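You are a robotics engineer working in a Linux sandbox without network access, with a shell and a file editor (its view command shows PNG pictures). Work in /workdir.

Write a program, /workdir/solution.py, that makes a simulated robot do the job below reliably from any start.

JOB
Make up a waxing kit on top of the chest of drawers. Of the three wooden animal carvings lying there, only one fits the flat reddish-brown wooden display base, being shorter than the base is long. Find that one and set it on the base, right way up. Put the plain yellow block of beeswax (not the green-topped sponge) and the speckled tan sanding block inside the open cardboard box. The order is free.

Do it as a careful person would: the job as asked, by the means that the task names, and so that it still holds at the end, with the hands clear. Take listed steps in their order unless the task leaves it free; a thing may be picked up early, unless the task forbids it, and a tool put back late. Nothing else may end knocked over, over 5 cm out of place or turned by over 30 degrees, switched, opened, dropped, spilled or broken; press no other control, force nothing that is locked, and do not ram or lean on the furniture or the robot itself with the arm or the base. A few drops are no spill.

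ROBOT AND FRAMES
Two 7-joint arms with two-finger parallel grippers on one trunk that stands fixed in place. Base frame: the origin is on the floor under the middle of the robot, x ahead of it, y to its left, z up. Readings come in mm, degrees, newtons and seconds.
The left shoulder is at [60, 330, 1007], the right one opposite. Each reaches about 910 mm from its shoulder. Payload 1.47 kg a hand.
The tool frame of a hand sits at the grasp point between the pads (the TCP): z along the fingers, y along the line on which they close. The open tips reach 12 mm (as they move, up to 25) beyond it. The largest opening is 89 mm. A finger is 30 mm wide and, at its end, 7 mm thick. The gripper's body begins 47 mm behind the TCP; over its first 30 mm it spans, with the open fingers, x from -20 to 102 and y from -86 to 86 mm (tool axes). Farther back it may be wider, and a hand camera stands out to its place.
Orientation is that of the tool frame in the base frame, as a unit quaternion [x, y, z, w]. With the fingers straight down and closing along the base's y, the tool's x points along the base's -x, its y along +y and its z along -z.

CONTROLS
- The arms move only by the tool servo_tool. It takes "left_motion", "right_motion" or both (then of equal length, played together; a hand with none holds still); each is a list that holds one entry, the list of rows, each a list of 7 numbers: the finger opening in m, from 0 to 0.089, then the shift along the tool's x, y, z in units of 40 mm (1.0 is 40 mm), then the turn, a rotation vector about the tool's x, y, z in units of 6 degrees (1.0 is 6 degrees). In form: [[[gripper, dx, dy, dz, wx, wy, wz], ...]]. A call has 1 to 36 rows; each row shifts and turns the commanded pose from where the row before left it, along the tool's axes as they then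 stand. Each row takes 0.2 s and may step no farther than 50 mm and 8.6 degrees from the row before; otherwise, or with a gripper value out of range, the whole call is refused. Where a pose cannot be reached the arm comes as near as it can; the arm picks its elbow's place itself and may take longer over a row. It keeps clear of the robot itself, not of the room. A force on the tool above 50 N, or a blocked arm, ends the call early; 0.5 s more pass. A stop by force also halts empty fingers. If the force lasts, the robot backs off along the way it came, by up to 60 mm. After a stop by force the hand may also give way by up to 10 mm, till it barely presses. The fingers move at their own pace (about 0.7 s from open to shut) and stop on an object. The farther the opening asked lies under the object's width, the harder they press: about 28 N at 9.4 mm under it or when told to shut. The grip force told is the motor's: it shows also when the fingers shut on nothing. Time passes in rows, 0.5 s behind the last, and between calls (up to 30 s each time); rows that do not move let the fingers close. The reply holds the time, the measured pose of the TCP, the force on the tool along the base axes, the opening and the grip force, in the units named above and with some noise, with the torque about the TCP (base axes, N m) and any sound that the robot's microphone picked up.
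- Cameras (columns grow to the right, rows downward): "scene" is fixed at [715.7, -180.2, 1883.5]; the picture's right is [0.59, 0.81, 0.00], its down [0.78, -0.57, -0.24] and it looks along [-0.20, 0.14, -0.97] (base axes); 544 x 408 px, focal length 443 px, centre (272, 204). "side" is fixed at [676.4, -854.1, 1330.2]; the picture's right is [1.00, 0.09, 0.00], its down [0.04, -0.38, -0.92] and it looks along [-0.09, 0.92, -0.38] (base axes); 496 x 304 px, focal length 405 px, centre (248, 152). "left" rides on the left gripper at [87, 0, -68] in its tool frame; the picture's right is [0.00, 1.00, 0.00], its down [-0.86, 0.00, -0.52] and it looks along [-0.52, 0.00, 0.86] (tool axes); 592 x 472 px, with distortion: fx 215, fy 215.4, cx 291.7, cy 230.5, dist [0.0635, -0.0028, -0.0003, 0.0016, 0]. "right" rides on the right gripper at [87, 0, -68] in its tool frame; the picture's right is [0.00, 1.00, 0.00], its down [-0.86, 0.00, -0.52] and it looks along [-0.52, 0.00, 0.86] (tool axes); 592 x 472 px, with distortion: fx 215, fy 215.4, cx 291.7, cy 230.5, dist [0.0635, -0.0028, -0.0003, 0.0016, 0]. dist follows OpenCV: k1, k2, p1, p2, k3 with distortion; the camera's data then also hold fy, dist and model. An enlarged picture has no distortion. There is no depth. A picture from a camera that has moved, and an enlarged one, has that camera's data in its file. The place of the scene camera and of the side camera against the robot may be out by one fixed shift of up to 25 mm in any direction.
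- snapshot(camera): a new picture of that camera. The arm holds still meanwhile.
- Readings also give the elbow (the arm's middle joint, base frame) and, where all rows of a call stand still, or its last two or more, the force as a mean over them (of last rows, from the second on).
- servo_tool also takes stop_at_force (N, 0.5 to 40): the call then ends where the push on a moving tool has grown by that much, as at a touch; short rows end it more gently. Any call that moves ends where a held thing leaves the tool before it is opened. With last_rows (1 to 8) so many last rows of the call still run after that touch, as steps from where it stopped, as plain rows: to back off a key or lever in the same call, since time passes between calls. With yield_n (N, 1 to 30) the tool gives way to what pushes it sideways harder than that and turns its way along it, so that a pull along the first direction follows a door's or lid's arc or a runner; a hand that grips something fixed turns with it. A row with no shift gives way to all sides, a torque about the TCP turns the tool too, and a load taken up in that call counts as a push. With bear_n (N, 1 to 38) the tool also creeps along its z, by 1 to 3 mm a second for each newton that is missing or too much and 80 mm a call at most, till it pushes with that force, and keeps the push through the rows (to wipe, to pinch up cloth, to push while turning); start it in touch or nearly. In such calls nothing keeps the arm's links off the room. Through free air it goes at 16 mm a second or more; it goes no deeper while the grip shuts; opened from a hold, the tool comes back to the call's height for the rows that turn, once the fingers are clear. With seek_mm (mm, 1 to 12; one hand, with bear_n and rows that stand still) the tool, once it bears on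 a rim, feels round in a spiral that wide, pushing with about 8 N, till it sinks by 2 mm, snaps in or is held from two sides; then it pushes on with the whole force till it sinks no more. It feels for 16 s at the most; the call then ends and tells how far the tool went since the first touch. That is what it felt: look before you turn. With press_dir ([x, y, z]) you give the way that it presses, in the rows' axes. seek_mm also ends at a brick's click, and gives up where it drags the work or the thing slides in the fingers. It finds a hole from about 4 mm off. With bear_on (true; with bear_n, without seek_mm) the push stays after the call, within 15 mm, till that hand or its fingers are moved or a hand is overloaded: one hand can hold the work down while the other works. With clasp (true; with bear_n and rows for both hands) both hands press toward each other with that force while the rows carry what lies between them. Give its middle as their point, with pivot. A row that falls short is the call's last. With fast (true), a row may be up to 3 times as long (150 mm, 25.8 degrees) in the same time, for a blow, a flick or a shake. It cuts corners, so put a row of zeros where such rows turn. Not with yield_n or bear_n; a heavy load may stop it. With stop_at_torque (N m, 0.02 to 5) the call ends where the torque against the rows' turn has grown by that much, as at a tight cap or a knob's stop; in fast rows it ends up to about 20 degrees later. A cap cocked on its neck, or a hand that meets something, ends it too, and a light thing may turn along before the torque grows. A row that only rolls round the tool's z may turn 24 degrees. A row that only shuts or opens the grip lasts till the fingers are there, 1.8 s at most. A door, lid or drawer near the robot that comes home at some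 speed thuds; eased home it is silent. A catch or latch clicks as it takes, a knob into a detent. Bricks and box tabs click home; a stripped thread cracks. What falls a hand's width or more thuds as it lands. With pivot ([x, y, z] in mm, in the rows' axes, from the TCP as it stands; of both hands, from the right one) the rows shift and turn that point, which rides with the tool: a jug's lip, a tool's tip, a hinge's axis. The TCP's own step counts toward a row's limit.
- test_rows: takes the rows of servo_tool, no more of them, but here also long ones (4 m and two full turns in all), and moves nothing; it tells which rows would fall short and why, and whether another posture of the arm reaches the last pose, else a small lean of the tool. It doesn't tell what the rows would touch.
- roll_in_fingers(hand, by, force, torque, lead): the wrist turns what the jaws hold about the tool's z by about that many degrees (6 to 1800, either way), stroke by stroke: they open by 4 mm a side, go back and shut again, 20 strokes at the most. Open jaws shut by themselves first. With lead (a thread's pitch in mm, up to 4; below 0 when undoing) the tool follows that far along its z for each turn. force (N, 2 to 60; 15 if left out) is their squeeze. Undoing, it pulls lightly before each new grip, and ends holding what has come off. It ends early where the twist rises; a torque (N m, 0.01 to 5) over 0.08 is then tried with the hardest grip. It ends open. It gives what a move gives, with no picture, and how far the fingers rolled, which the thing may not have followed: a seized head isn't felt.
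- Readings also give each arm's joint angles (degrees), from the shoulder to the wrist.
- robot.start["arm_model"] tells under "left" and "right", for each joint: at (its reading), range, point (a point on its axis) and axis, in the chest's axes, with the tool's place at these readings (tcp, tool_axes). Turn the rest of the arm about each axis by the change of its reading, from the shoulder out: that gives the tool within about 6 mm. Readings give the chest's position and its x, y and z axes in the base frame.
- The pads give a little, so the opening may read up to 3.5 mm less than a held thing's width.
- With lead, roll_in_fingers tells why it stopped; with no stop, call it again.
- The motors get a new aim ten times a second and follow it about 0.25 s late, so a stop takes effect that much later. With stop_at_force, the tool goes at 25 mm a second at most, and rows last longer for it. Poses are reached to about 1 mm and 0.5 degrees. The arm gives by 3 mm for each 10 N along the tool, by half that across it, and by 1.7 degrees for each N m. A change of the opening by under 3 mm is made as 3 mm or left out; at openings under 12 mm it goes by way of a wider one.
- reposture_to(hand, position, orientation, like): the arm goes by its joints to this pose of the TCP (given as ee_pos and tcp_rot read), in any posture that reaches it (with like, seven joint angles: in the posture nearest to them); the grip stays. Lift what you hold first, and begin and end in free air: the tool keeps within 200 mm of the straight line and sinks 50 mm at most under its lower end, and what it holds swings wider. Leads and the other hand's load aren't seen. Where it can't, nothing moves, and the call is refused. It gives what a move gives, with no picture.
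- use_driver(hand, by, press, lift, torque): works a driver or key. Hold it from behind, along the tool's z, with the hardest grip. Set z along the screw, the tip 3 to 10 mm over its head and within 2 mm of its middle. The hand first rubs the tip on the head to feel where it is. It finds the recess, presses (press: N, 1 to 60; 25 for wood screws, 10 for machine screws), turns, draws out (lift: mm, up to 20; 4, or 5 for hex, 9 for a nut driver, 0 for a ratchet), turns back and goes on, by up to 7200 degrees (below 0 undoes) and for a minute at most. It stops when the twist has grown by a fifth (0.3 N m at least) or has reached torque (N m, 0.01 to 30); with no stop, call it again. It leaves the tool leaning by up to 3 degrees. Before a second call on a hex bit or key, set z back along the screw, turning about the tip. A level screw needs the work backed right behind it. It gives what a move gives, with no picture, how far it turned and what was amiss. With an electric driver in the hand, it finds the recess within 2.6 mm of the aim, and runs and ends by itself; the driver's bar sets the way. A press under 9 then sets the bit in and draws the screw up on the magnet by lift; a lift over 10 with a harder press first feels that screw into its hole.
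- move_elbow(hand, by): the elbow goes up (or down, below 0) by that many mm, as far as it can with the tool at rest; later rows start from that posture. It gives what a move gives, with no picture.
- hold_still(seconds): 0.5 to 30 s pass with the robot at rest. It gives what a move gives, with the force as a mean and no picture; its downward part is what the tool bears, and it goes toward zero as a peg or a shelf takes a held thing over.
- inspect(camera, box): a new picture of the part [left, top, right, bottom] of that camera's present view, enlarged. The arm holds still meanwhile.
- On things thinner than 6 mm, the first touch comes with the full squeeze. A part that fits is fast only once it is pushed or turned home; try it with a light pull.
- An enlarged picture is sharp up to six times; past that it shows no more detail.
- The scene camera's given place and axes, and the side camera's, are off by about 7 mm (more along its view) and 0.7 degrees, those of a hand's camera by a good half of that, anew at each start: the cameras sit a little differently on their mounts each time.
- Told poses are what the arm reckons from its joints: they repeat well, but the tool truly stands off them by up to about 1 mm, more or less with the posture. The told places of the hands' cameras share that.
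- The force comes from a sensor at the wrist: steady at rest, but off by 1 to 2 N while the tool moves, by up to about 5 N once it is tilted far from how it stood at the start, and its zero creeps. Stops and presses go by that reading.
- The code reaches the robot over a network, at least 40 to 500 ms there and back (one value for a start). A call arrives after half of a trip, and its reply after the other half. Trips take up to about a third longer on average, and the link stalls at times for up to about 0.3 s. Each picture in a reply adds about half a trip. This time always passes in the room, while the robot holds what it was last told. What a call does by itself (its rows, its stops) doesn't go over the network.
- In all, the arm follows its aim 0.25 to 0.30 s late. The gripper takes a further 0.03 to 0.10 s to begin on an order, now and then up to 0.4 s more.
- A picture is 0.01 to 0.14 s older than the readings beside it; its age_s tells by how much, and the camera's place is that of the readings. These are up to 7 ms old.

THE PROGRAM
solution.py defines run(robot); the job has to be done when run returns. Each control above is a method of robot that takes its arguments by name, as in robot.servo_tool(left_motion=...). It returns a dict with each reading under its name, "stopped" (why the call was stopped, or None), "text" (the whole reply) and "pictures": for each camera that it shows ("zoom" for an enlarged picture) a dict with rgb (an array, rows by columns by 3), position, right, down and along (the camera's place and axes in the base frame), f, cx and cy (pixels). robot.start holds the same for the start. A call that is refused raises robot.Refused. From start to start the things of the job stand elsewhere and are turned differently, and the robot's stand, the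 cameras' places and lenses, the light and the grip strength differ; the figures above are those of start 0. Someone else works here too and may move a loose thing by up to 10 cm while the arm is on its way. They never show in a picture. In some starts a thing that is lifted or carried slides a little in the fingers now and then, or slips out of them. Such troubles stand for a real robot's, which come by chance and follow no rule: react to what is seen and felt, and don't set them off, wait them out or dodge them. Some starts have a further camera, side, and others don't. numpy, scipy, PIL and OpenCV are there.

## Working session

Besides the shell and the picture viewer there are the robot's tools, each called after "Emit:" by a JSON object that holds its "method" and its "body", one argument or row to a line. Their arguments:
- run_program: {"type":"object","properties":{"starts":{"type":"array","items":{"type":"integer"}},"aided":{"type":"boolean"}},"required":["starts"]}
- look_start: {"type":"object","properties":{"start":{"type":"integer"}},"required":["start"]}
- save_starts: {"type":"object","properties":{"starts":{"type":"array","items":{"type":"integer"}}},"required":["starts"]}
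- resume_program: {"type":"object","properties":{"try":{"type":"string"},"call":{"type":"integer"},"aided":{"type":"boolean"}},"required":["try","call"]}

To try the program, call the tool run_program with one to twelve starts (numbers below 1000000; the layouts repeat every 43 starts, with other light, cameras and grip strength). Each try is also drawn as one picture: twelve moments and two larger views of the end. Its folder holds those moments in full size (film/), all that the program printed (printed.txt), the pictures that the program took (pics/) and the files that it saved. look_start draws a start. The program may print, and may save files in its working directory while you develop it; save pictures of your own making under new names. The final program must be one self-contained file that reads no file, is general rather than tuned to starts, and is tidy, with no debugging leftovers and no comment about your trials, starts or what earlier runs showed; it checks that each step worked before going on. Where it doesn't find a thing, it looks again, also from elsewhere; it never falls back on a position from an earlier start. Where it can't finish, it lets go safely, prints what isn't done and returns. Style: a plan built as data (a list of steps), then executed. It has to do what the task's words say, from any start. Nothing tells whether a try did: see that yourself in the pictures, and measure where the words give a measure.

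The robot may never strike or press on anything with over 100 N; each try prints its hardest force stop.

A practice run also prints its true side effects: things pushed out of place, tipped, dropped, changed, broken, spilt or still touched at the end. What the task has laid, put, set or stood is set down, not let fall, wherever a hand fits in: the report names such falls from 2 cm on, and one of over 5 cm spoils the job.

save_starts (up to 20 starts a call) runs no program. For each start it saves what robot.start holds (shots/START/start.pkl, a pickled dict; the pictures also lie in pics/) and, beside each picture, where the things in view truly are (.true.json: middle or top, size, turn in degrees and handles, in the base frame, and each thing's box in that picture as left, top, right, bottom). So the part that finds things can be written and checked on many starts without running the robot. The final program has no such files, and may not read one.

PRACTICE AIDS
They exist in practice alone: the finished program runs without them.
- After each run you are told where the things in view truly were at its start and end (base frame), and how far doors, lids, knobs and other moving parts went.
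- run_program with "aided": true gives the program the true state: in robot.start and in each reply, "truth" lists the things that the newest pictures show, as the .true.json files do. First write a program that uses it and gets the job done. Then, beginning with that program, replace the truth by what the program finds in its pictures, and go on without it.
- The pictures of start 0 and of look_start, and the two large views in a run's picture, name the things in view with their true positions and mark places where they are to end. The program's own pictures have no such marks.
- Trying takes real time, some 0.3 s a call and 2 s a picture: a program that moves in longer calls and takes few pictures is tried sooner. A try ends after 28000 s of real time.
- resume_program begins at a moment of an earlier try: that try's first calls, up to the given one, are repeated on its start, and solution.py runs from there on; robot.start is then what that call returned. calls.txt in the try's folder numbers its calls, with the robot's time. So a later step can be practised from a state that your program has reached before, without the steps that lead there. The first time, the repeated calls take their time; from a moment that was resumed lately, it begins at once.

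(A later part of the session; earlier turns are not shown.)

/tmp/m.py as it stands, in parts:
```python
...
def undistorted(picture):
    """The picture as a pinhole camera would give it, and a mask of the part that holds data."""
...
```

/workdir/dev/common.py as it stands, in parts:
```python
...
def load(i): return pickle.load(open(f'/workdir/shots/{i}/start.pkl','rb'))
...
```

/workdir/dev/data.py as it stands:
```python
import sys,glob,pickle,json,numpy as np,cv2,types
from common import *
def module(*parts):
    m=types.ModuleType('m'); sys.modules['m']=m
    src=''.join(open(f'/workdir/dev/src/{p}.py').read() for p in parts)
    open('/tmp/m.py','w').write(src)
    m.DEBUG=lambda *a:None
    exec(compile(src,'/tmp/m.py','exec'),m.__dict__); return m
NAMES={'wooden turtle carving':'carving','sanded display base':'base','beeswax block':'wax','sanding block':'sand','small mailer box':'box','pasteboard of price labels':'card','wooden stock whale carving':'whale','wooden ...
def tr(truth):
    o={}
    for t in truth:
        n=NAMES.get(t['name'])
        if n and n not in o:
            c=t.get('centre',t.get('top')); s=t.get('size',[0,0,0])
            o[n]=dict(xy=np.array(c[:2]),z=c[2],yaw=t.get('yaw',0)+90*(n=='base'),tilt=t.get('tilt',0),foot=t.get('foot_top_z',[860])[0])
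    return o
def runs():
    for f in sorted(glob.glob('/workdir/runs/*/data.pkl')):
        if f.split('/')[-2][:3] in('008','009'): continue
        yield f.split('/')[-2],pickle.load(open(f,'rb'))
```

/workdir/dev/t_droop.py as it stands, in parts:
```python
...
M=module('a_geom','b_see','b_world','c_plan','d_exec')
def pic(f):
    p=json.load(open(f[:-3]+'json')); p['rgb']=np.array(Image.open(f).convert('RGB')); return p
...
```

```bash
cd /workdir/dev; cat src/b_world.py; cat t_route.py; cat t_heldfit.py
```

```text
# ---------------------------------------------------------------- what lies where

class World:
    """The top and the things on it, as last seen."""

    def __init__(self, top=None, things=()):
        self.top, self.things = top, dict(things)
        self.top_points = np.zeros((0, 2))
        self.fallen = set()                    # what has slipped from a hand and not been set down since

    def __getitem__(self, name):
        if name not in self.things:
            raise Trouble(f'the {WORDS[name]} was not found')
        return self.things[name]

    def present(self, *names):
        return [self.things[name] for name in names if name in self.things]

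    def others(self, *names):
        return [thing for name, thing in self.things.items() if name not in names]

    def overhang(self, thing, at):
        """How far a thing at these poses sticks out over each of the top's four edges."""
        points = apply(np.linalg.inv(self.top.at), thing.foot(at))[..., :2]
        return (np.concatenate([points, -points], -1) - np.tile(self.top.size[:2], 2) / 2).max(-2)

    def carries(self, name, other, inset=0.0):
        pair = self.present(name, other)
        return len(pair) == 2 and pair[0].holds(pair[1], inset)

    def in_box(self, name):
        return name in BLOCKS and self.carries('box', name)

    def sure_of(self, name):
        """Whether a thing has been seen since a hand last let go of it."""
        return name in self.things and np.isfinite(self[name].doubt)

    def packed(self, name):
        return self.in_box(name) and self.sure_of(name)

    def mounted(self):
        return self.carries('base', 'carving', inset=26) and self.sure_of('carving') and 'carving' not in self.fallen

    def missing(self):
        return [name for name in WORDS if name not in self.things]

    def loose_blocks(self):
        return [block.name for block in self.present(*BLOCKS) if not self.in_box(block.name)]

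    def note(self, thing):
        """Keep a thing's new pose, resting on what is under it; what it carries goes along."""
        riders = {'box': BLOCKS, 'base': ('carving',)}.get(thing.name, ())
        for rider in self.present(*riders):
            if self.carries(thing.name, rider.name):
                self.things[rider.name] = replace(rider, at=thing.at @ np.linalg.inv(self[thing.name].at) @ rider.at)
        self.things[thing.name] = thing
        on_base = thing.name == 'carving' and self.carries('base', 'carving')
        height = SIZES['base'][2] if on_base else CARD if self.in_box(thing.name) else 0
        self.things[thing.name] = replace(thing, at=pose(*thing.xy, TOP + height, yaw_of(thing.at)))

    def taken(self, thing):
        """Whether another thing is known to stand at this thing's place. Anything may lie on the labels."""
        others = self.others(thing.name, 'labels')
        if thing.name == 'labels':
            return any(np.linalg.norm(thing.xy - other.xy) < 25 for other in others)
        return thing.name != 'box' and any(other.holds(thing) or thing.holds(other) for other in others
                                           if {thing.name, other.name} != {'base', 'carving'})

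    # -- learning from pictures

    def extend_top(self, view):
        self.top_points = np.r_[self.top_points, view.top_points()]
        if len(self.top_points):
            self.top = rectangle('top', self.top_points, 0)

    def vantage(self, along, depth):
        """A place over the top, in quarters of its length and depth from its middle, and the way across it."""
        if self.top is None:
            raise Trouble('the chest of drawers was not found')
        across = self.top.at[:2, 1] * np.sign(self.top.at[:2, 1] @ self.top.xy)
        offset = along * self.top.size[0] * across[::-1] * (-1, 1) + depth * self.top.size[1] * across
        return self.top.xy + offset / 4, bearing(across)

    def take_in(self, views, sought=(), held=None):
        """Bring the things up to date with some views. Returns the names of those that were seen."""
        seen = set()
        rounds = [(('box',), self.fits_on_top), (BLOCKS, self.fits_in_box),
                  (('labels', 'base', *BLOCKS), self.fits_on_top), (('carving',), self.fits_of_carving)]
        for names, fits_of in rounds:
            fits = [(replace(thing, doubt=view.doubt(thing)), score) for view in views
                    for name in names if name != held and name not in seen
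                    for thing, score in fits_of(view, name, name in sought)]
            for thing, _ in sorted(fits, key=lambda fit: fit[0].doubt / 60 - fit[1]):
                if thing.name not in seen and (fits_of == self.fits_in_box or not self.taken(thing)):
                    seen.add(thing.name)
                    self.update(thing, thing.name in sought)
        return seen

    def update(self, thing, sought):
        """Go by a new fit, unless an earlier and better one agrees with it."""
        for known in self.present(thing.name):
            if thing.name != 'carving' and abs(wrap(yaw_of(thing.at) - yaw_of(known.at))) > 90:
                thing = replace(thing, at=thing.at @ pose(yaw=180), leans=np.roll(thing.leans, 2))
            if not sought and thing.doubt > known.doubt and not moved(known, thing):
                return
        self.note(thing)

    def fits_on_top(self, view, name, sought):
        """Fits of a thing of known shape, where it was and, if need be, anywhere else in view."""
        free = view.free_of([] if name == 'box' else self.present('box'))
        fits, known = [], self.things.get(name)
        if known:
            if not sought and (view.doubt(known) > 7 or view.shows(known, free) < 0.7):
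                return []
            fits = [fit for fit in [view.refine(known, free)] if fit[1] > (0.5 if sought else 0.7)]
            if not sought and (fits or name not in BLOCKS):
                return fits
        along, across = (spaced(side / 2 + 15, 5) for side in self.top.size[:2])
        places = apply(self.top.at, np.transpose(grid(along, across, [0])))[:, :2]
        places = places[np.linalg.norm(places - view.camera[:2, 3], axis=1) < view.camera[2, 3] - TOP]
        length, width, height = SIZES[name]
        stances = [(SIZES[name], 0.7)]
        if name in BLOCKS:                     # a block may also stand on its side or on its end
            stances += [((length, height, width), 0.85), ((width, height, length), 0.85)]
        for size, least in stances:
            found = [view.refine(guess, free) for guess in view.search(Thing(name, pose(), size), places, free)]
            fits += [fit for fit in found if fit[1] > least]
            if fits or not sought:
                break
        return fits

    def fits_in_box(self, view, name, sought):
        """The fit of a block on the box's floor or on the other block, if the camera looks in."""
        if 'box' not in self.things or view.doubt(self['box']) > 3.5:
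            return []
        box, block = self['box'], Thing(name, pose(), SIZES[name])
        along, across, turn = grid(spaced(81, 3), spaced(36, 3), np.arange(0, 180, 5))
        poses = pose(along, across, CARD, turn)
        poses = poses[(np.abs(block.foot(poses)[..., :2]) < np.array(box.size[:2]) / 2 + 3).all((1, 2))]
        for height in (0, 27) if sought else (0,):
            at, score = view.trace(block.rims(0)[1], box.at @ pose(z=height) @ poses, AGAINST_CARD[name])
            if score > (0.6 if sought else 0.75):
                return [(replace(block, at=at), score)]
        return []

    def fits_of_carving(self, view, name, sought):
        """Carvings that are clearly shorter than the base; failing that, the known one's outline."""
        known = self.things.get(name)
        if known and not sought:
            return []
        fits, around = [], self.present('box', 'base', *BLOCKS)
        for blob in view.blobs(self.top, around):
            carving = view.as_carving(blob)
            if carving and max(carving.size[:2]) < SIZES['base'][0] - 15 and self.top.holds(carving):
                closer = view.doubt(carving) < (known.doubt * known.holds(carving) if self.sure_of(name) else 7)
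                alike = known and np.allclose((*carving.size, carving.waist), (*known.size, known.waist), atol=16)
                if alike or closer and view.free_of(around)[grown(blob, 2)].all():
                    fits.append((carving, 1.0))
        if fits or not known:
            return fits

        def traced(at, reach, step, turns):
            x, y, yaw = grid(spaced(reach, step), spaced(reach, step), turns)
            return view.trace(known.shape, at @ pose(x, y, 0, yaw), AGAINST_WOOD, glints=4)

        for guess, least in ((known.at, 0.54), (traced(known.at, 108, 6, spaced(180, 12))[0], 0.62)):
            at, score = traced(guess, 18, 1.5, np.r_[spaced(18, 2), 180 + spaced(18, 2)])
            if score > least:
                fits.append((replace(known, at=at), score))
        return fits

    def map_all(self, views):
        """Find the things of the job, and take whatever else stands on the top as obstacles."""
        self.things = {name: thing for name, thing in self.things.items() if thing.name != 'obstacle'}
        self.take_in(views, self.missing())
        found = []
        for view in views:
            for blob in view.blobs(self.top, self.others('labels')):
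                thing = view.as_obstacle(blob)
                if thing and self.top.holds(thing, inset=10):
                    whole = view.seen[grown(blob, 2)].all()
                    found.append(replace(thing, doubt=view.doubt(thing) * (1 if whole else 3)))
        for count, thing in enumerate(sorted(found, key=lambda thing: thing.doubt)):
            if not any(other.holds(thing, inset=-8) or thing.holds(other) for other in self.others()):
                self.things[count] = thing


def moved(before, after):
    """Whether two sightings of a thing differ by more than they may be off."""
    distance, angle = apart(before.at, after.at)
    return max(distance, angle) > 6 + min(before.doubt + after.doubt, 12)
from dry import *
R=[]; _route=M.Planner.route; _travel=M.Job.travel
def travel(s,arm,goal):
    if arm.load and arm.load.name in M.BLOCKS:
        def route(W,hand,start,goal,points):
            ends=_route(W,hand,start,goal,points); tools=np.concatenate([M.between(a,b,8,4) for a,b in zip(ends[:-1],ends[1:-1])])
            foot=M.apply(tools@np.linalg.inv(arm.load.grasp.tool),s.world[arm.load.name].outline())
            lies=ends[-2]@np.linalg.inv(arm.load.grasp.tool)
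            R.append((arm.load.name,round(lies[2,3]-860),round(np.degrees(np.arccos(min(1,lies[2,2])))),round(M.clearance(foot,W.solids()))))
            return ends
        M.Planner.route=route
    _travel(s,arm,goal); M.Planner.route=_route
M.Job.travel=travel
for i in eval(sys.argv[1]):
    R.clear(); b,l=one((i,0)); print(l[:90],R,flush=True)
from t_droop import *
from itertools import product
res=[]
for r in sorted(glob.glob('/workdir/runs/0[1-4]*')):
    if not glob.glob(r+'/pics/000_right.png') or r.split('/')[-1]<'013': continue
    mounts={}
    for f in sorted(glob.glob(r+'/pics/*_right.png')+glob.glob(r+'/pics/*_left.png')):
        j=json.load(open(f[:-3]+'json'))
        if not 1135<j['position'][2]<1180 or '/000_' in f: continue
        hand=f[:-4].split('_')[-1]; p=pic(f)
        if hand not in mounts: mounts[hand]=M.camera_mount(pic(f'{r}/pics/000_{hand}.png'),88.8)
        mt=mounts[hand]; im=M.undistorted(p)[0]
        dark=lambda y:np.mean([M.at_pixels(im.max(2),M.project(p,mt,np.array([(14.,s*y,z)])))[0] for s in(1,-1) for z in(0,5,10)])
        if dark(49)<60 and dark(35)>60 or min(dark(35),dark(29))>70: continue
        name='wax' if dark(28.5)<dark(35.5) and dark(38)>50 else 'sand'
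        c=M.project(p,mt,np.array([(0,0,10.)]))[0].astype(int)
        res.append((r.split('/')[-1],f.split('/')[-1][:3],name,im[c[1]-105:c[1]+125,c[0]-70:c[0]+70].astype(np.uint8)))
pickle.dump(res,open('/tmp/held.pkl','wb')); print(len(res))
```

```bash
cd /workdir/dev; cat t_droop.py; echo -----; cat src/b_see.py
```

```text
from data import *
from PIL import Image
M=module('a_geom','b_see','b_world','c_plan','d_exec')
def pic(f):
    p=json.load(open(f[:-3]+'json')); p['rgb']=np.array(Image.open(f).convert('RGB')); return p
def held_pose(name,pitch,dx,dz):
    b=M.Thing(name,M.pose(),M.SIZES[name]); g=M.packing_grasp('right',b)
    c=M.apply(g.tool,[(0,0,M.fingertip(g.width)-6)])[0]
    return b,np.linalg.inv(g.tool)@M.pose(*(c+(dx,0,dz)))@M.pose(pitch=pitch)@M.pose(*-c),g
if __name__=='__main__':
  ims=[]
  for r,n in (('040_start12571','154'),('038_start10481','101'),('038_start11311','110')):
    p=pic(glob.glob(f'/workdir/runs/{r}/pics/{n}_*.png')[0]); hand='right' if glob.glob(f'/workdir/runs/{r}/pics/{n}_right.png') else 'left'
    mount=M.camera_mount(pic(f'/workdir/runs/{r}/pics/000_{hand}.png'),88.8)
    im=M.undistorted(p)[0].astype(np.uint8).copy(); im=cv2.resize(im,None,fx=2,fy=2)
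    for pitch,col in ((0,(0,255,0)),(-10,(0,255,255)),(-20,(255,0,0))):
        b,at,g=held_pose('sand',pitch,0,0)
        P=M.apply(at,b.edge_points()[0]); P=P[M.apply(np.linalg.inv(at),P)[:,2]>29]
        for u in M.project(p,mount,P): cv2.circle(im,(int(2*u[0]+1),int(2*u[1]+1)),1,col,-1)
    ims.append(im[360:900,420:780])
  cv2.imwrite('/tmp/w.png',np.hstack(ims)[...,::-1])
-----


# ---------------------------------------------------------------- pictures

def undistorted(picture):
    """The picture as a pinhole camera would give it, and a mask of the part that holds data."""
    rgb = np.dstack([picture['rgb'], np.ones(picture['rgb'].shape[:2])]).astype(np.float32)
    if 'dist' in picture:
        f, cx, cy = picture['f'], picture['cx'], picture['cy']
        lens, pinhole = (np.array([[f, 0, cx], [0, fy, cy], [0, 0, 1]]) for fy in (picture['fy'], f))
        rgb = cv2.undistort(rgb, lens, np.array(picture['dist']), None, pinhole)
    return rgb[..., :3], rgb[..., 3] > 0.99


def project(picture, camera, points):
    local = (points - camera[:3, 3]) @ camera[:3, :3]
    pixels = local[..., :2] / np.maximum(local[..., 2:], 1) * picture['f'] + (picture['cx'], picture['cy'])
    return np.clip(pixels, -2e4, 2e4)


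def at_pixels(image, pixels):
    """The image's values at the nearest pixels; its border stands for all that lies beyond."""
    columns = np.clip(pixels[..., 0] + 0.5, 0, image.shape[1] - 1).astype(int)
    return image[np.clip(pixels[..., 1] + 0.5, 0, image.shape[0] - 1).astype(int), columns]


def grown(mask, by):
    return cv2.dilate(mask.astype(np.uint8), cv2.getStructuringElement(cv2.MORPH_ELLIPSE, (2 * by + 1,) * 2)) > 0


def normals(pixels, pixels_ahead):
    along = pixels_ahead - pixels
    return along[:, ::-1] * (1, -1) / (np.linalg.norm(along, axis=1, keepdims=True) + 1e-9)


def align(image, pixels_of, normal, start, spread, reaches, least_step):
    """Fit parameters so that model points lie where the image falls off along their normals.

    Returns the parameters and, for each point, whether it ends on such an edge.
    """
    def fall(pixels):
        return np.subtract(*(ndimage.map_coordinates(image, np.moveaxis(pixels + side * normal[:, None], -1, 0)[::-1],
                                                     order=1, mode='nearest') for side in (-0.8, 0.8)))

    values, spread = np.array(start, float), np.array(spread, float)
    for reach in reaches:
        pixels, shifts = pixels_of(values), np.arange(-reach, reach + 0.01, 0.25)
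        steps = fall(pixels[:, None] + shifts[:, None] * normal[:, None])
        peak = np.maximum(steps - 0.6 * steps.max(1, keepdims=True), 0) + 1e-9
        miss, found = peak @ shifts / peak.sum(1), steps.max(1) > least_step
        jacobian = np.array([((pixels_of(values + 0.01 * unit) - pixels) * normal).sum(1) / 0.01
                             for unit in np.eye(len(values))]).T
        change = np.zeros(len(values))
        for scale in (reach, reach / 2, reach / 4, 0.5, 0.5):
            weight = found / (1 + ((miss - jacobian @ change) / scale) ** 2) / 0.6 ** 2
            change = np.linalg.solve(jacobian.T @ (jacobian * weight[:, None]) + np.diag(spread ** -2),
                                     jacobian.T @ (weight * miss) - (values - start) / spread ** 2)
        values = values + change
    return values, found & (np.abs(miss - jacobian @ change) < 1.2)


def camera_mount(picture, opening):
    """The pose of a hand's camera in the tool frame, found from where it sees the fingers."""
    edges = [((-9, 0, 10.29), (9, 0, 10.29), 8), ((-14.15, 0, -19), (-14.15, 0, 6), 8),
             ((14, 2.6, 11.59), (14, 5.6, 11.59), 4), ((15.5, 7.47, 7), (15.5, 7.47, -2), 5),
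             ((7, 14.81, -5), (7, 14.81, -19), 7)]
    points = np.concatenate([np.linspace(a, b, count) for a, b, count in edges]) + (0, opening / 2, 0)
    ahead = points + np.concatenate([np.tile(np.subtract(b, a) / 100, (count, 1)) for a, b, count in edges])
    points, ahead = np.r_[points, ahead * (1, -1, 1)], np.r_[ahead, points * (1, -1, 1)]
    nominal = pose(86.8, 0, -68, pitch=-31.13) @ pose(yaw=90)

    def mount(error):
        return pose(*error[:3]) @ nominal @ pose(0, 0, 0, *error[3:])

    normal = normals(project(picture, nominal, points), project(picture, nominal, ahead))
    bright = cv2.GaussianBlur(undistorted(picture)[0].max(2), (0, 0), 0.6) + 10
    shifts = np.array(list(product(np.arange(-15, 15.1, 1.5), repeat=3)))
    pixels = project(picture, nominal, points - shifts[:, None])
    contrast = np.log(at_pixels(bright, pixels - 2.5 * normal) / at_pixels(bright, pixels + 2.5 * normal))
    shift = shifts[np.clip(-contrast, -0.7, 0.7).mean(1).argmax()]
    error, _ = align(-bright, lambda error: project(picture, mount(error), points), normal,
                     np.r_[shift, 0, 0, 0], (8, 8, 8, 0.25, 0.25, 0.25), (6, 4, 3, 2, 2), 6)
    return mount(error)


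@dataclass
class Look:
    """How a thing stands out. Colours are log(R/G), log(G/B) and log(G), less those of the bare top."""
    edge: tuple                                # the mix of them that is higher on the thing than round it
    hue: tuple                                 # the bounds of the first less 0.45 of the second: steady in shade
    warmth: tuple                              # the bounds of the second
    palest: float = -np.inf                    # the least warmth of its palest tenth: white labels have less
    greenest: float = -np.inf                  # the least of the first: the sponge's green top has less


LOOKS = {'box': Look((0, 1, 0), (-0.28, -0.05), (0.18, 2)),
         'labels': Look((-0.8, 0.5, 0.3), (-0.42, -0.14), (-0.3, 0.22)),
         'base': Look((0.3, 0.8, 0), (-0.025, 0.2), (0.13, 0.55)),
         'wax': Look((0, 1, 0), (-0.6, -0.2), (0.2, 2), palest=0.1, greenest=-0.42),
         'sand': Look((0, 1, 0.1), (-0.31, 0.02), (0.1, 0.45), palest=0.05)}
AGAINST_CARD = {'sand': (14, -6.3, 1), 'wax': (-7, 6, 1)}   # mixes that are higher by 1 on a block in the box
AGAINST_WOOD = (0, 9, 0)                       # and on a carving


class View:
    """A picture with its camera's pose, as colours relative to the bare top."""

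    def __init__(self, picture, camera=None, hiding=()):
        if camera is None:
            camera = np.eye(4)
            camera[:3] = np.array([picture[key] for key in ('right', 'down', 'along', 'position')]).T
        self.picture, self.camera = picture, camera
        rgb, data = undistorted(picture)
        light = np.log(cv2.GaussianBlur(rgb, (0, 0), 0.9) + 4)
        colour = np.dstack([light[..., 0] - light[..., 1], light[..., 1] - light[..., 2], light[..., 1]])
        self.seen = ~grown(~np.pad(data[1:-1, 1:-1], 1), 3) & ~grown(self.cover(hiding), 5)
        smooth = cv2.GaussianBlur(colour, (0, 0), 2)
        tint = smooth - np.percentile(smooth[data], 15, axis=0)
        wood = self.seen & (tint[..., 0] > 0.12) & (tint[..., 1] < 0.1 + 0.6 * tint[..., 0])
        bare = np.median(smooth[wood], 0) if wood.sum() > 500 else np.median(smooth[data], 0)
        self.colour, self.smooth = colour - bare, smooth - bare

    def pixels(self, points):
        return project(self.picture, self.camera, points)

    def on_level(self, pixels, height):
        """Where the rays through these pixels meet a level plane."""
        rays = (pixels - (self.picture['cx'], self.picture['cy'])) / self.picture['f']
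        rays = np.c_[rays, np.ones(len(rays))] @ self.camera[:3, :3].T
        return self.camera[:2, 3] + rays[:, :2] * (height - self.camera[2, 3]) / np.minimum(rays[:, 2:], -0.05)

    def cover(self, parts, fine=1):
        """The mask of what these convex parts, each given by points, cover in the picture."""
        mask = np.zeros(np.multiply(self.picture['rgb'].shape[:2], fine), np.uint8)
        for points in parts:
            points = points[(points - self.camera[:3, 3]) @ self.camera[:3, 2] > 5]
            if len(points) > 2:
                hull = cv2.convexHull(np.round(self.pixels(points) * 8 * fine).astype(np.int32))
                cv2.fillConvexPoly(mask, hull, 1, shift=3)
        return mask > 0

    def silhouette(self, *things):
        return self.cover(part for thing in things for part in thing.parts())

    def free_of(self, things):
        return self.seen & ~grown(self.silhouette(*things), 2)

    def shows(self, thing, free):
        """The share of a thing's foot that is in plain view."""
        return at_pixels(free, self.pixels(apply(thing.at, thing.outline()))).mean()

    def doubt(self, thing):
        """How far off a fit may be, which grows with the distance and with the slant of the view."""
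        ray = self.camera[:3, 3] - thing.at[:3, 3] - (0, 0, 20)
        return np.linalg.norm(ray) ** 3 / ray[2] ** 2 / 150

    # -- the top

    def top_points(self):
        """The outlines of the large patches that have the top's colour, in the base frame."""
        bare = self.seen & (np.abs(self.smooth[..., 0]) < 0.08) & (np.abs(self.smooth[..., 1]) < 0.11)
        bare = grown(~grown(~bare, 3), 4)
        outlines = cv2.findContours(bare.astype(np.uint8), cv2.RETR_EXTERNAL, cv2.CHAIN_APPROX_SIMPLE)[0]
        areas = [cv2.contourArea(outline) for outline in outlines]
        large = [outline[:, 0] for outline, area in zip(outlines, areas) if area >= 0.12 * max(areas)]
        return self.on_level(np.concatenate([np.zeros((0, 2)), *large]), TOP)

    # -- things of known shape

    @staticmethod
    def has_colour(name, colours, play=0.05):
        values = np.stack([colours[..., 0] - 0.45 * colours[..., 1], colours[..., 1]], -1)
        low, high = np.transpose([LOOKS[name].hue, LOOKS[name].warmth])
        return ((values + play > low) & (values - play < high)).all(-1) & (colours[..., 0] > LOOKS[name].greenest)

    def search(self, model, places, free):
        """The few poses among the places at which a thing's rims best match the picture."""
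        coarse = 1.7 if model.name == 'box' else 1.0
        image = np.where(free, self.colour @ np.float32(LOOKS[model.name].edge), np.nan)
        middles = self.pixels(np.c_[places, np.full(len(places), TOP + model.size[2])])
        places = places[self.has_colour(model.name, at_pixels(self.smooth, middles)) & at_pixels(free, middles)]
        rims = np.array([model.rims(-5 * coarse), model.rims(5 * coarse)])
        turns = np.arange(0, 180, 7.5 / coarse)
        scores = np.zeros((len(turns), len(places)))
        feet = np.c_[places, np.full(len(places), TOP)][:, None, None, None]
        for row, turn in zip(scores, turns):
            points = feet + rims @ pose(yaw=turn)[:3, :3].T
            inside, outside = np.moveaxis(at_pixels(image, self.pixels(points)).min(2), 1, 0)
            contrast = np.clip((inside - outside) / 0.17, -0.3, 1)
            row[:] = np.nansum(contrast, 1) / np.maximum(np.isfinite(contrast).sum(1), 0.7 * contrast.shape[1])
        best = []
        while len(best) < 3 and scores.size and scores.max() > 0.35:
            turn, place = np.unravel_index(scores.argmax(), scores.shape)
            best.append(replace(model, at=pose(*places[place], TOP, turns[turn])))
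            scores[:, np.linalg.norm(places - places[place], axis=1) < 20] = 0
        return best

    def refine(self, thing, free):
        """Fit a thing's silhouette to the picture. Returns it and the share of it that matches."""
        image = (self.colour @ np.float32(LOOKS[thing.name].edge)).astype(np.float32)
        scale = self.picture['f'] / np.linalg.norm(thing.at[:3, 3] + (0, 0, thing.size[2]) - self.camera[:3, 3])
        spread = (1, 30, 30, 20) + (3, 3, 3, 3) * (thing.name == 'box')   # blur (px), x, y, yaw, flaps

        def moved(change):
            return replace(thing, at=thing.at @ pose(*change[1:3], 0, change[3]),
                           leans=thing.leans + (change[4:] if len(change) > 4 else 0))

        def rim_pixels(change):
            return self.pixels(moved(change).edge_points()[0][used]) + change[0] * normal[used]

        for reaches in ((np.clip(9 * scale, 4, 14), 4), (3, 2)):
            pixels, ahead = (self.pixels(points) for points in thing.edge_points())
            normal, covered = normals(pixels, ahead), self.cover(thing.parts(), fine=4)
            normal[at_pixels(covered, 4 * (pixels + 2 * normal))] *= -1
            inside, near, far = (at_pixels(covered, 4 * (pixels + by * normal)) for by in (-1, 0.5, 4))
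            on_rim = inside & ~near & ~far
            used = on_rim & at_pixels(free, pixels + 3 * normal) & at_pixels(free, pixels - 3 * normal)
            if used.sum() < 0.3 * max(on_rim.sum(), 20):
                return thing, 0.0
            change, matched = align(image, rim_pixels, normal[used], np.zeros(len(spread)), spread, reaches, 0.035)
            thing = moved(change)
        return thing, matched.sum() / max(used.sum(), 0.6 * on_rim.sum()) * self.colour_fits(thing, free)

    def colour_fits(self, thing, free):
        """How well the upper face has the thing's colour, from 0 to 1."""
        face = self.smooth[self.cover([apply(thing.at, thing.rims(-4)[1])]) & free]
        if (len(face) < 20 or self.has_colour(thing.name, face).mean() < 0.5
                or np.percentile(face[:, 1], 10) < LOOKS[thing.name].palest):
            return 0.0
        return 1.0 if self.has_colour(thing.name, np.median(face, 0), play=0) else 0.7

    def trace(self, outline, poses, mix, glints=1):
        """The pose at which a mix of colours falls off best all round an outline, and how well.

        Glints up to that many pixels wide are filled in beforehand.
        """
        outward = np.c_[normals(*(np.roll(outline[:, :2], by, 0) for by in (1, -1))), np.zeros(len(outline))]
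        outward *= np.sign(((outline - outline.mean(0)) * outward).sum())
        image = np.where(self.seen, ndimage.grey_closing(self.colour @ np.float32(mix), glints), np.nan)
        inside, outside = (at_pixels(image, self.pixels(apply(poses, outline + by * outward))) for by in (-3, 2))
        fall = ndimage.uniform_filter1d(np.nan_to_num(inside - outside), 3, axis=1, mode='wrap')
        scores = np.clip(fall, -0.5, 1).mean(1)
        best = np.argmax(scores + 0.1 * np.clip(fall, 1, 3).mean(1))
        return poses[best], scores[best]

    # -- things of any shape

    def blobs(self, top, known):
        """Masks of the patches on the top that are neither bare nor known things."""
        area = self.cover([apply(top.at, top.rims(25).reshape(-1, 3))]) & self.free_of(known)
        warm = self.colour[..., :2] @ np.float32((0.4, 0.8))
        bare = (area & (np.abs(self.colour[..., 0]) < 0.25) & ~grown(warm > 0.1, 3)).astype(np.float32)
        local = cv2.GaussianBlur(warm * bare, (0, 0), 10) / (cv2.GaussianBlur(bare, (0, 0), 10) + 0.02)
        wooden = (warm - np.minimum(local, 0) > 0.15) & (self.colour[..., 0] > -0.08)
        green = self.colour[..., 0] < -0.4
        mask = area & (wooden | green)
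        labels, count = ndimage.label(ndimage.binary_fill_holes(~grown(~grown(mask, 2), 2)))
        sizes = np.bincount(labels.ravel())
        return [labels == k for k in range(1, count + 1) if sizes[k] > 60]

    def footprint(self, blob, height):
        outline = max(cv2.findContours(blob.astype(np.uint8), cv2.RETR_EXTERNAL, cv2.CHAIN_APPROX_NONE)[0], key=len)
        return self.on_level(outline[:, 0].astype(float), TOP + height)

    def as_obstacle(self, blob):
        """The blob as something to keep clear of, or None if it is a mere sliver."""
        outline = self.footprint(blob, 15)
        thing = rectangle('obstacle', outline, OBSTACLE_HEIGHT)
        if cv2.contourArea(np.float32(outline)) < 14 * thing.size[0]:
            return None
        return replace(thing, size=tuple(np.add(thing.size, (10, 10, 0))))

    def as_carving(self, blob):
        """The blob as a wooden carving, measured along its axis of symmetry, or None."""
        outline = self.footprint(blob, CARVING_HEIGHT * 0.4)
        if np.median(self.colour[blob][:, 0]) < 0.04 or not 45 < np.ptp(outline, axis=0).max() < 200:
            return None
        centre, middle = outline.mean(0), 110
        plan = np.zeros((2 * middle + 1,) * 2, np.uint8)
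        cv2.fillPoly(plan, [np.round(outline - centre + middle).astype(np.int32)], 1)
        depth = cv2.distanceTransform(plan, cv2.DIST_L2, 5)
        if depth.max() < 17:
            return None
        inner = np.argwhere(depth > 0.6 * depth.max())[:, ::-1]
        core, lengthwise = inner.mean(0), bearing(np.linalg.eigh(np.cov(inner.T))[1][:, 1])

        def symmetry(turn):
            warp = cv2.getRotationMatrix2D(tuple(core), turn, 1)
            warp[:, 2] += middle - core
            turned = cv2.warpAffine(plan, warp, plan.shape)
            return (turned & turned[::-1]).sum()

        body = pose(*(centre + core - middle), TOP, max(lengthwise + spaced(40, 1.5), key=symmetry))
        local = apply(np.linalg.inv(body), np.c_[outline, np.full(len(outline), TOP)])
        if -local[:, 0].min() > local[:, 0].max():
            body, local = body @ pose(yaw=180), local * (-1, -1, 1)
        ahead = (local[:, 0].min() + local[:, 0].max()) / 2
        size = (np.ptp(local[:, 0]), 2 * np.abs(local[:, 1]).max(), CARVING_HEIGHT)
        return Thing('carving', body @ pose(x=ahead), size, waist=2 * float(depth.max()), grip_at=-ahead,
                     shape=(local - (ahead, 0, -0.4 * CARVING_HEIGHT))[::max(1, len(local) // 50)])


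def rectangle(name, points, height):
    """The smallest rectangular thing that holds the points."""
    centre, size, turn = cv2.minAreaRect(np.float32(points))
    return Thing(name, pose(*centre, TOP, turn + 90 * (size[0] < size[1])), (max(size), min(size), height))


def hand_parts(tool, opening):
    """The fingers and the body of a hand as convex parts, for hiding them in its camera's picture."""
    pad, tip = opening / 2, fingertip(opening)
    finger = [(x, pad + y, tip + z) for x in (-15, 15) for y, z in ((0, 0), (8, 0), (0, -40), (16, -12), (19, -48))]
    knuckle = [(x, y, z) for x in (-13, 13)
               for y, z in ((pad + 3, tip - 40), (pad + 20, tip - 30), (pad + 50, tip - 70), (5, -70))]
    body = [(x, y, z) for x, z in ((26, -47), (34, -85), (-25, -47)) for y in (-55, 55)]
    pairs = [np.multiply(part, (1, side, 1)) for part in (finger, knuckle) for side in (1, -1)]
    return [apply(tool, part) for part in (*pairs, body)]
```

```bash
cd /workdir; ls runs | tail -40; cat runs/042*14387*/printed.txt | head -8; cat runs/042*14387*/calls.txt | cut -c1-170 | sed -n 1,140p | tail -80
```

```text
037_start9842
037_start9972
038_start10232
038_start10357
038_start10481
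038_start11014
038_start11018
038_start11052
038_start11311
038_start11437
038_start11563
038_start11689
038_start11815
038_start11941
039_start11052
040_start11095
040_start12067
040_start12193
040_start12319
040_start12445
040_start12571
040_start12697
040_start12823
040_start13075
040_start13201
040_start13327
040_start13451
041_start12571
042_start14003
042_start14131
042_start14259
042_start14387
042_start14515
042_start14643
042_start14771
042_start14899
042_start15027
042_start15155
042_start15283
042_start15411
Trying to set the carving that fits on the display base: the short carving slipped out of the fingers.
Trying to set the carving that fits on the display base: the short carving is not where it was.
Trying to put the sanding block in the box: the sanding block slipped out of the fingers.
Trying to put the beeswax in the box: the beeswax met something on its way into the box.
Trying to put the beeswax in the box: the beeswax met something on its way into the box.
Trying to put the beeswax in the box: the beeswax met something on its way into the box.
Trying to put the beeswax in the box: the beeswax met something on its way into the box.
Trying to put the beeswax in the box: the beeswax met something on its way into the box.
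61 110.5 s servo_tool
62 111.8 s servo_tool
63 113.6 s servo_tool
64 115.5 s servo_tool
65 116.8 s servo_tool
66 119.7 s reposture_to
67 121.0 s hold_still
68 121.3 s snapshot
69 124.7 s reposture_to
70 128.1 s reposture_to
71 129.4 s hold_still
72 129.7 s snapshot
73 133.7 s reposture_to
74 134.9 s hold_still
75 135.2 s snapshot
76 138.0 s reposture_to
77 139.3 s hold_still
78 139.6 s snapshot
79 144.4 s reposture_to
80 147.3 s reposture_to
81 150.6 s servo_tool
82 151.8 s hold_still
83 152.2 s snapshot
84 156.8 s servo_tool
85 158.2 s servo_tool
86 163.5 s servo_tool
87 164.8 s servo_tool
88 167.1 s servo_tool
89 168.3 s servo_tool
90 169.8 s servo_tool
91 172.2 s reposture_to
92 173.5 s hold_still
93 173.7 s snapshot
94 178.2 s reposture_to
95 180.4 s reposture_to
96 184.3 s servo_tool
97 185.6 s hold_still
98 185.9 s snapshot
99 189.6 s servo_tool
100 191.4 s servo_tool
101 193.4 s servo_tool
102 197.0 s servo_tool
103 198.3 s hold_still
104 198.5 s snapshot
105 200.8 s servo_tool
106 206.2 s servo_tool
107 208.1 s servo_tool
108 209.8 s servo_tool
109 212.8 s servo_tool
110 214.6 s servo_tool
111 215.9 s servo_tool
112 217.1 s servo_tool
113 219.1 s reposture_to
114 220.5 s hold_still
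115 220.8 s snapshot
116 224.1 s reposture_to
117 225.3 s hold_still
118 225.6 s snapshot
119 227.8 s reposture_to
120 229.2 s hold_still
121 229.5 s snapshot
122 232.0 s reposture_to
123 233.3 s hold_still
124 233.6 s snapshot
125 237.6 s reposture_to
126 238.9 s hold_still
127 239.2 s snapshot
128 243.0 s servo_tool
129 244.3 s hold_still
130 244.5 s snapshot
131 248.4 s servo_tool
132 250.4 s servo_tool
133 252.2 s servo_tool
134 256.3 s servo_tool
135 257.5 s hold_still
136 257.8 s snapshot
137 260.1 s servo_tool
138 263.8 s servo_tool
139 264.8 s servo_tool
140 266.6 s servo_tool
```

```bash
cd /workdir/dev; cat > /tmp/sheet.py <<'E'
import sys; sys.path.insert(0,'/workdir/dev')
from t_droop import *
items=[('042_start14387','104'),('040_start12571','154'),('038_start10481','101'),('038_start11311','110')]
import os
# find the held picture in 15283
r='/workdir/runs/042_start15283'
for f in sorted(glob.glob(r+'/pics/*_right.png')+glob.glob(r+'/pics/*_left.png')):
    j=json.load(open(f[:-3]+'json'))
    if 1135<j['position'][2]<1180: print(f, np.round(j['position']))
ims=[]
for r,n in items:
    f=glob.glob(f'/workdir/runs/{r}/pics/{n}_*.png')[0]; p=pic(f); hand=f[:-4].split('_')[-1]
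    im=M.undistorted(p)[0].astype(np.uint8).copy()
    ims.append(cv2.resize(im[120:472,150:440],None,fx=1.5,fy=1.5))
cv2.imwrite('/tmp/w.png',np.hstack(ims)[...,::-1])
E
python /tmp/sheet.py; cat /workdir/runs/042_start15283/printed.txt
```

```text
/workdir/runs/042_start15283/pics/125_right.png [ 801. -358. 1138.]
/workdir/runs/042_start15283/pics/147_right.png [ 812. -215. 1156.]
/workdir/runs/042_start15283/pics/185_right.png [ 814. -214. 1155.]
/workdir/runs/042_start15283/pics/238_right.png [ 844. -183. 1156.]
/workdir/runs/042_start15283/pics/257_right.png [ 682. -371. 1139.]
Trying to set the carving that fits on the display base: the short carving is not where it was.
Trying to put the sanding block in the box: the sanding block met something on its way into the box.
Trying to put the beeswax in the box: the beeswax slipped out of the fingers.
The waxing kit is made up.Traceback (most recent call last):
  File "/tmp/sheet.py", line 12, in <module>
    f=glob.glob(f'/workdir/runs/{r}/pics/{n}_*.png')[0]; p=pic(f); hand=f[:-4].split('_')[-1]
      ~~~~~~~~~~~~~~~~~~~~~~~~~~~~~~~~~~~~~~~~~~~~~~^^^
IndexError: list index out of range
```

View /tmp/w.png

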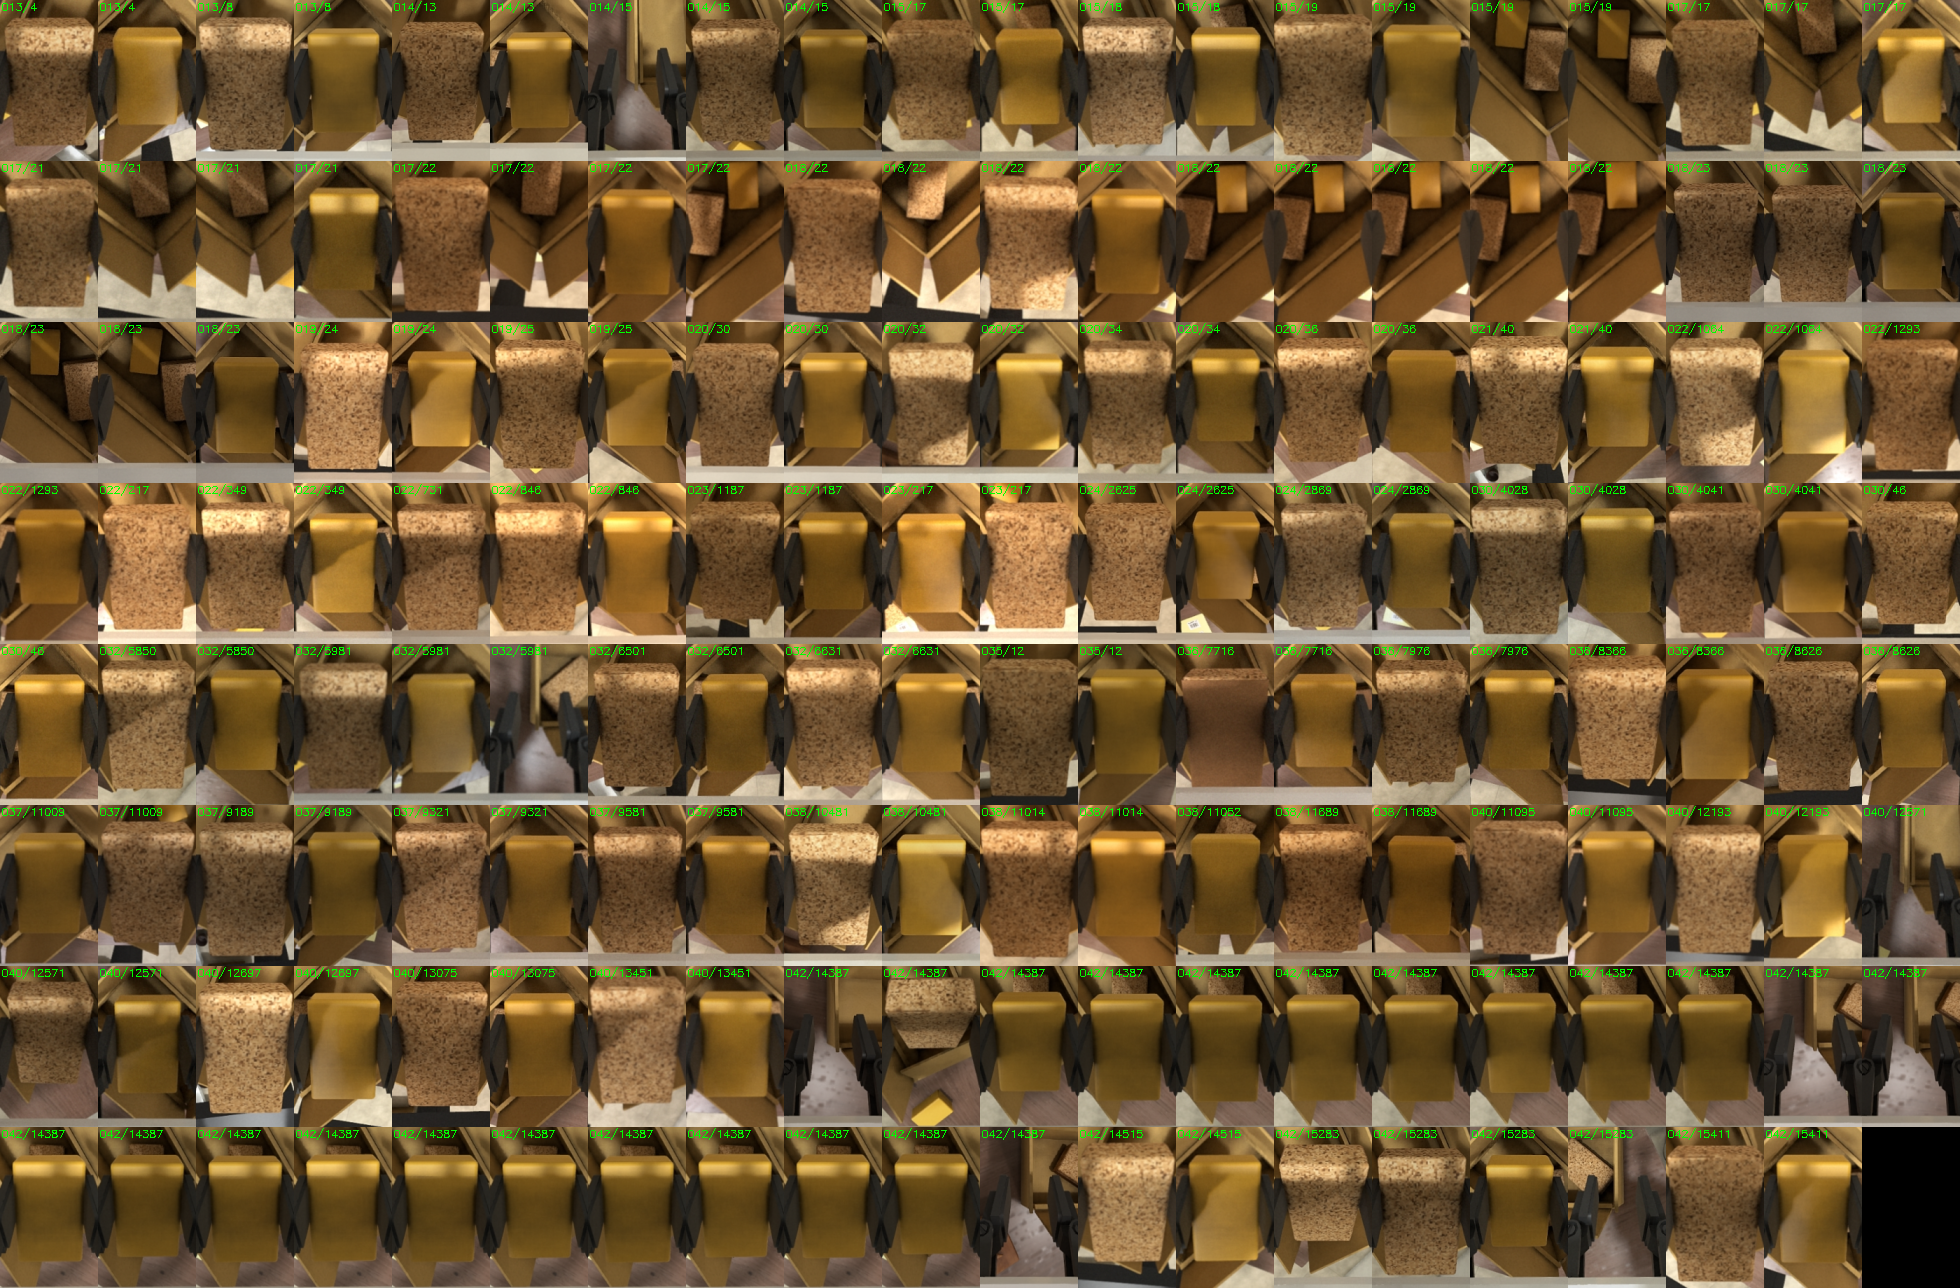

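```bash
cd /workdir/dev; cat > /tmp/sheet.py <<'E'
import sys; sys.path.insert(0,'/workdir/dev')
from t_droop import *
r='/workdir/runs/042_start14387'
for f in sorted(glob.glob(r+'/pics/*_right.png')+glob.glob(r+'/pics/*_left.png'))[:40]:
    j=json.load(open(f[:-3]+'json'))
    print(f[-14:], np.round(j['position']),end='; ')
E
python /tmp/sheet.py
```

```text
s/000_left.png [ 293.   97. 1280.]; /000_right.png [ 248. -202. 1273.]; s/008_left.png [ 610.  186. 1300.]; s/012_left.png [ 622.  336. 1300.]; /017_right.png [ 623. -166. 1302.]; s/022_left.png [ 726.  166. 1187.]; s/026_left.png [ 594.  184. 1187.]; s/030_left.png [ 622.  162. 1042.]; s/043_left.png [ 727.  166. 1187.]; s/046_left.png [ 579.  203. 1186.]; s/051_left.png [ 590.  193. 1042.]; s/058_left.png [ 727.  167. 1187.]; s/062_left.png [ 567.  147. 1186.]; s/066_left.png [ 574.  146. 1044.]; s/074_left.png [ 733.  153. 1047.]; s/087_left.png [ 729.  166. 1186.]; /092_right.png [ 833.  -47. 1192.]; /096_right.png [ 588. -282. 1188.]; /099_right.png [ 761. -266. 1188.]; s/105_left.png [ 778.  102. 1138.]; s/118_left.png [ 719.  -45. 1187.]; /124_right.png [ 818. -224. 1040.]; /131_right.png [ 755.   -8. 1155.]; /144_right.png [ 716.  -59. 1188.]; /147_right.png [ 586. -283. 1188.]; /150_right.png [ 709.  -82. 1189.]; /154_right.png [ 709.  -84. 1188.]; /157_right.png [ 587. -283. 1188.]; /161_right.png [ 635. -278. 1041.]; /168_right.png [ 757.  -42. 1152.]; /184_right.png [ 711.  -84. 1189.]; /188_right.png [ 586. -285. 1188.]; /191_right.png [ 635. -278. 1041.]; /198_right.png [ 757.  -42. 1152.]; /213_right.png [ 710.  -84. 1188.]; /217_right.png [ 588. -284. 1189.]; /220_right.png [ 637. -277. 1040.]; /227_right.png [ 758.  -42. 1152.]; /242_right.png [ 711.  -84. 1188.]; /245_right.png [ 590. -285. 1188.];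 
```

```bash
cd /workdir/dev; cat > /tmp/sheet.py <<'E'
import sys; sys.path.insert(0,'/workdir/dev')
from t_droop import *
items=[('042_start14387','124'),('042_start14387','131'),('042_start14387','144'),('042_start15283','147'),('040_start12571','154'),('038_start10481','101')]
ims=[]
for r,n in items:
    f=glob.glob(f'/workdir/runs/{r}/pics/{n}_*.png')[0]; p=pic(f); hand=f[:-4].split('_')[-1]
    ims.append(M.undistorted(p)[0].astype(np.uint8))
cv2.imwrite('/tmp/w.png',np.vstack([np.hstack(ims[:3]),np.hstack(ims[3:])])[...,::-1])
E
python /tmp/sheet.py
```

```text
(no output)
```

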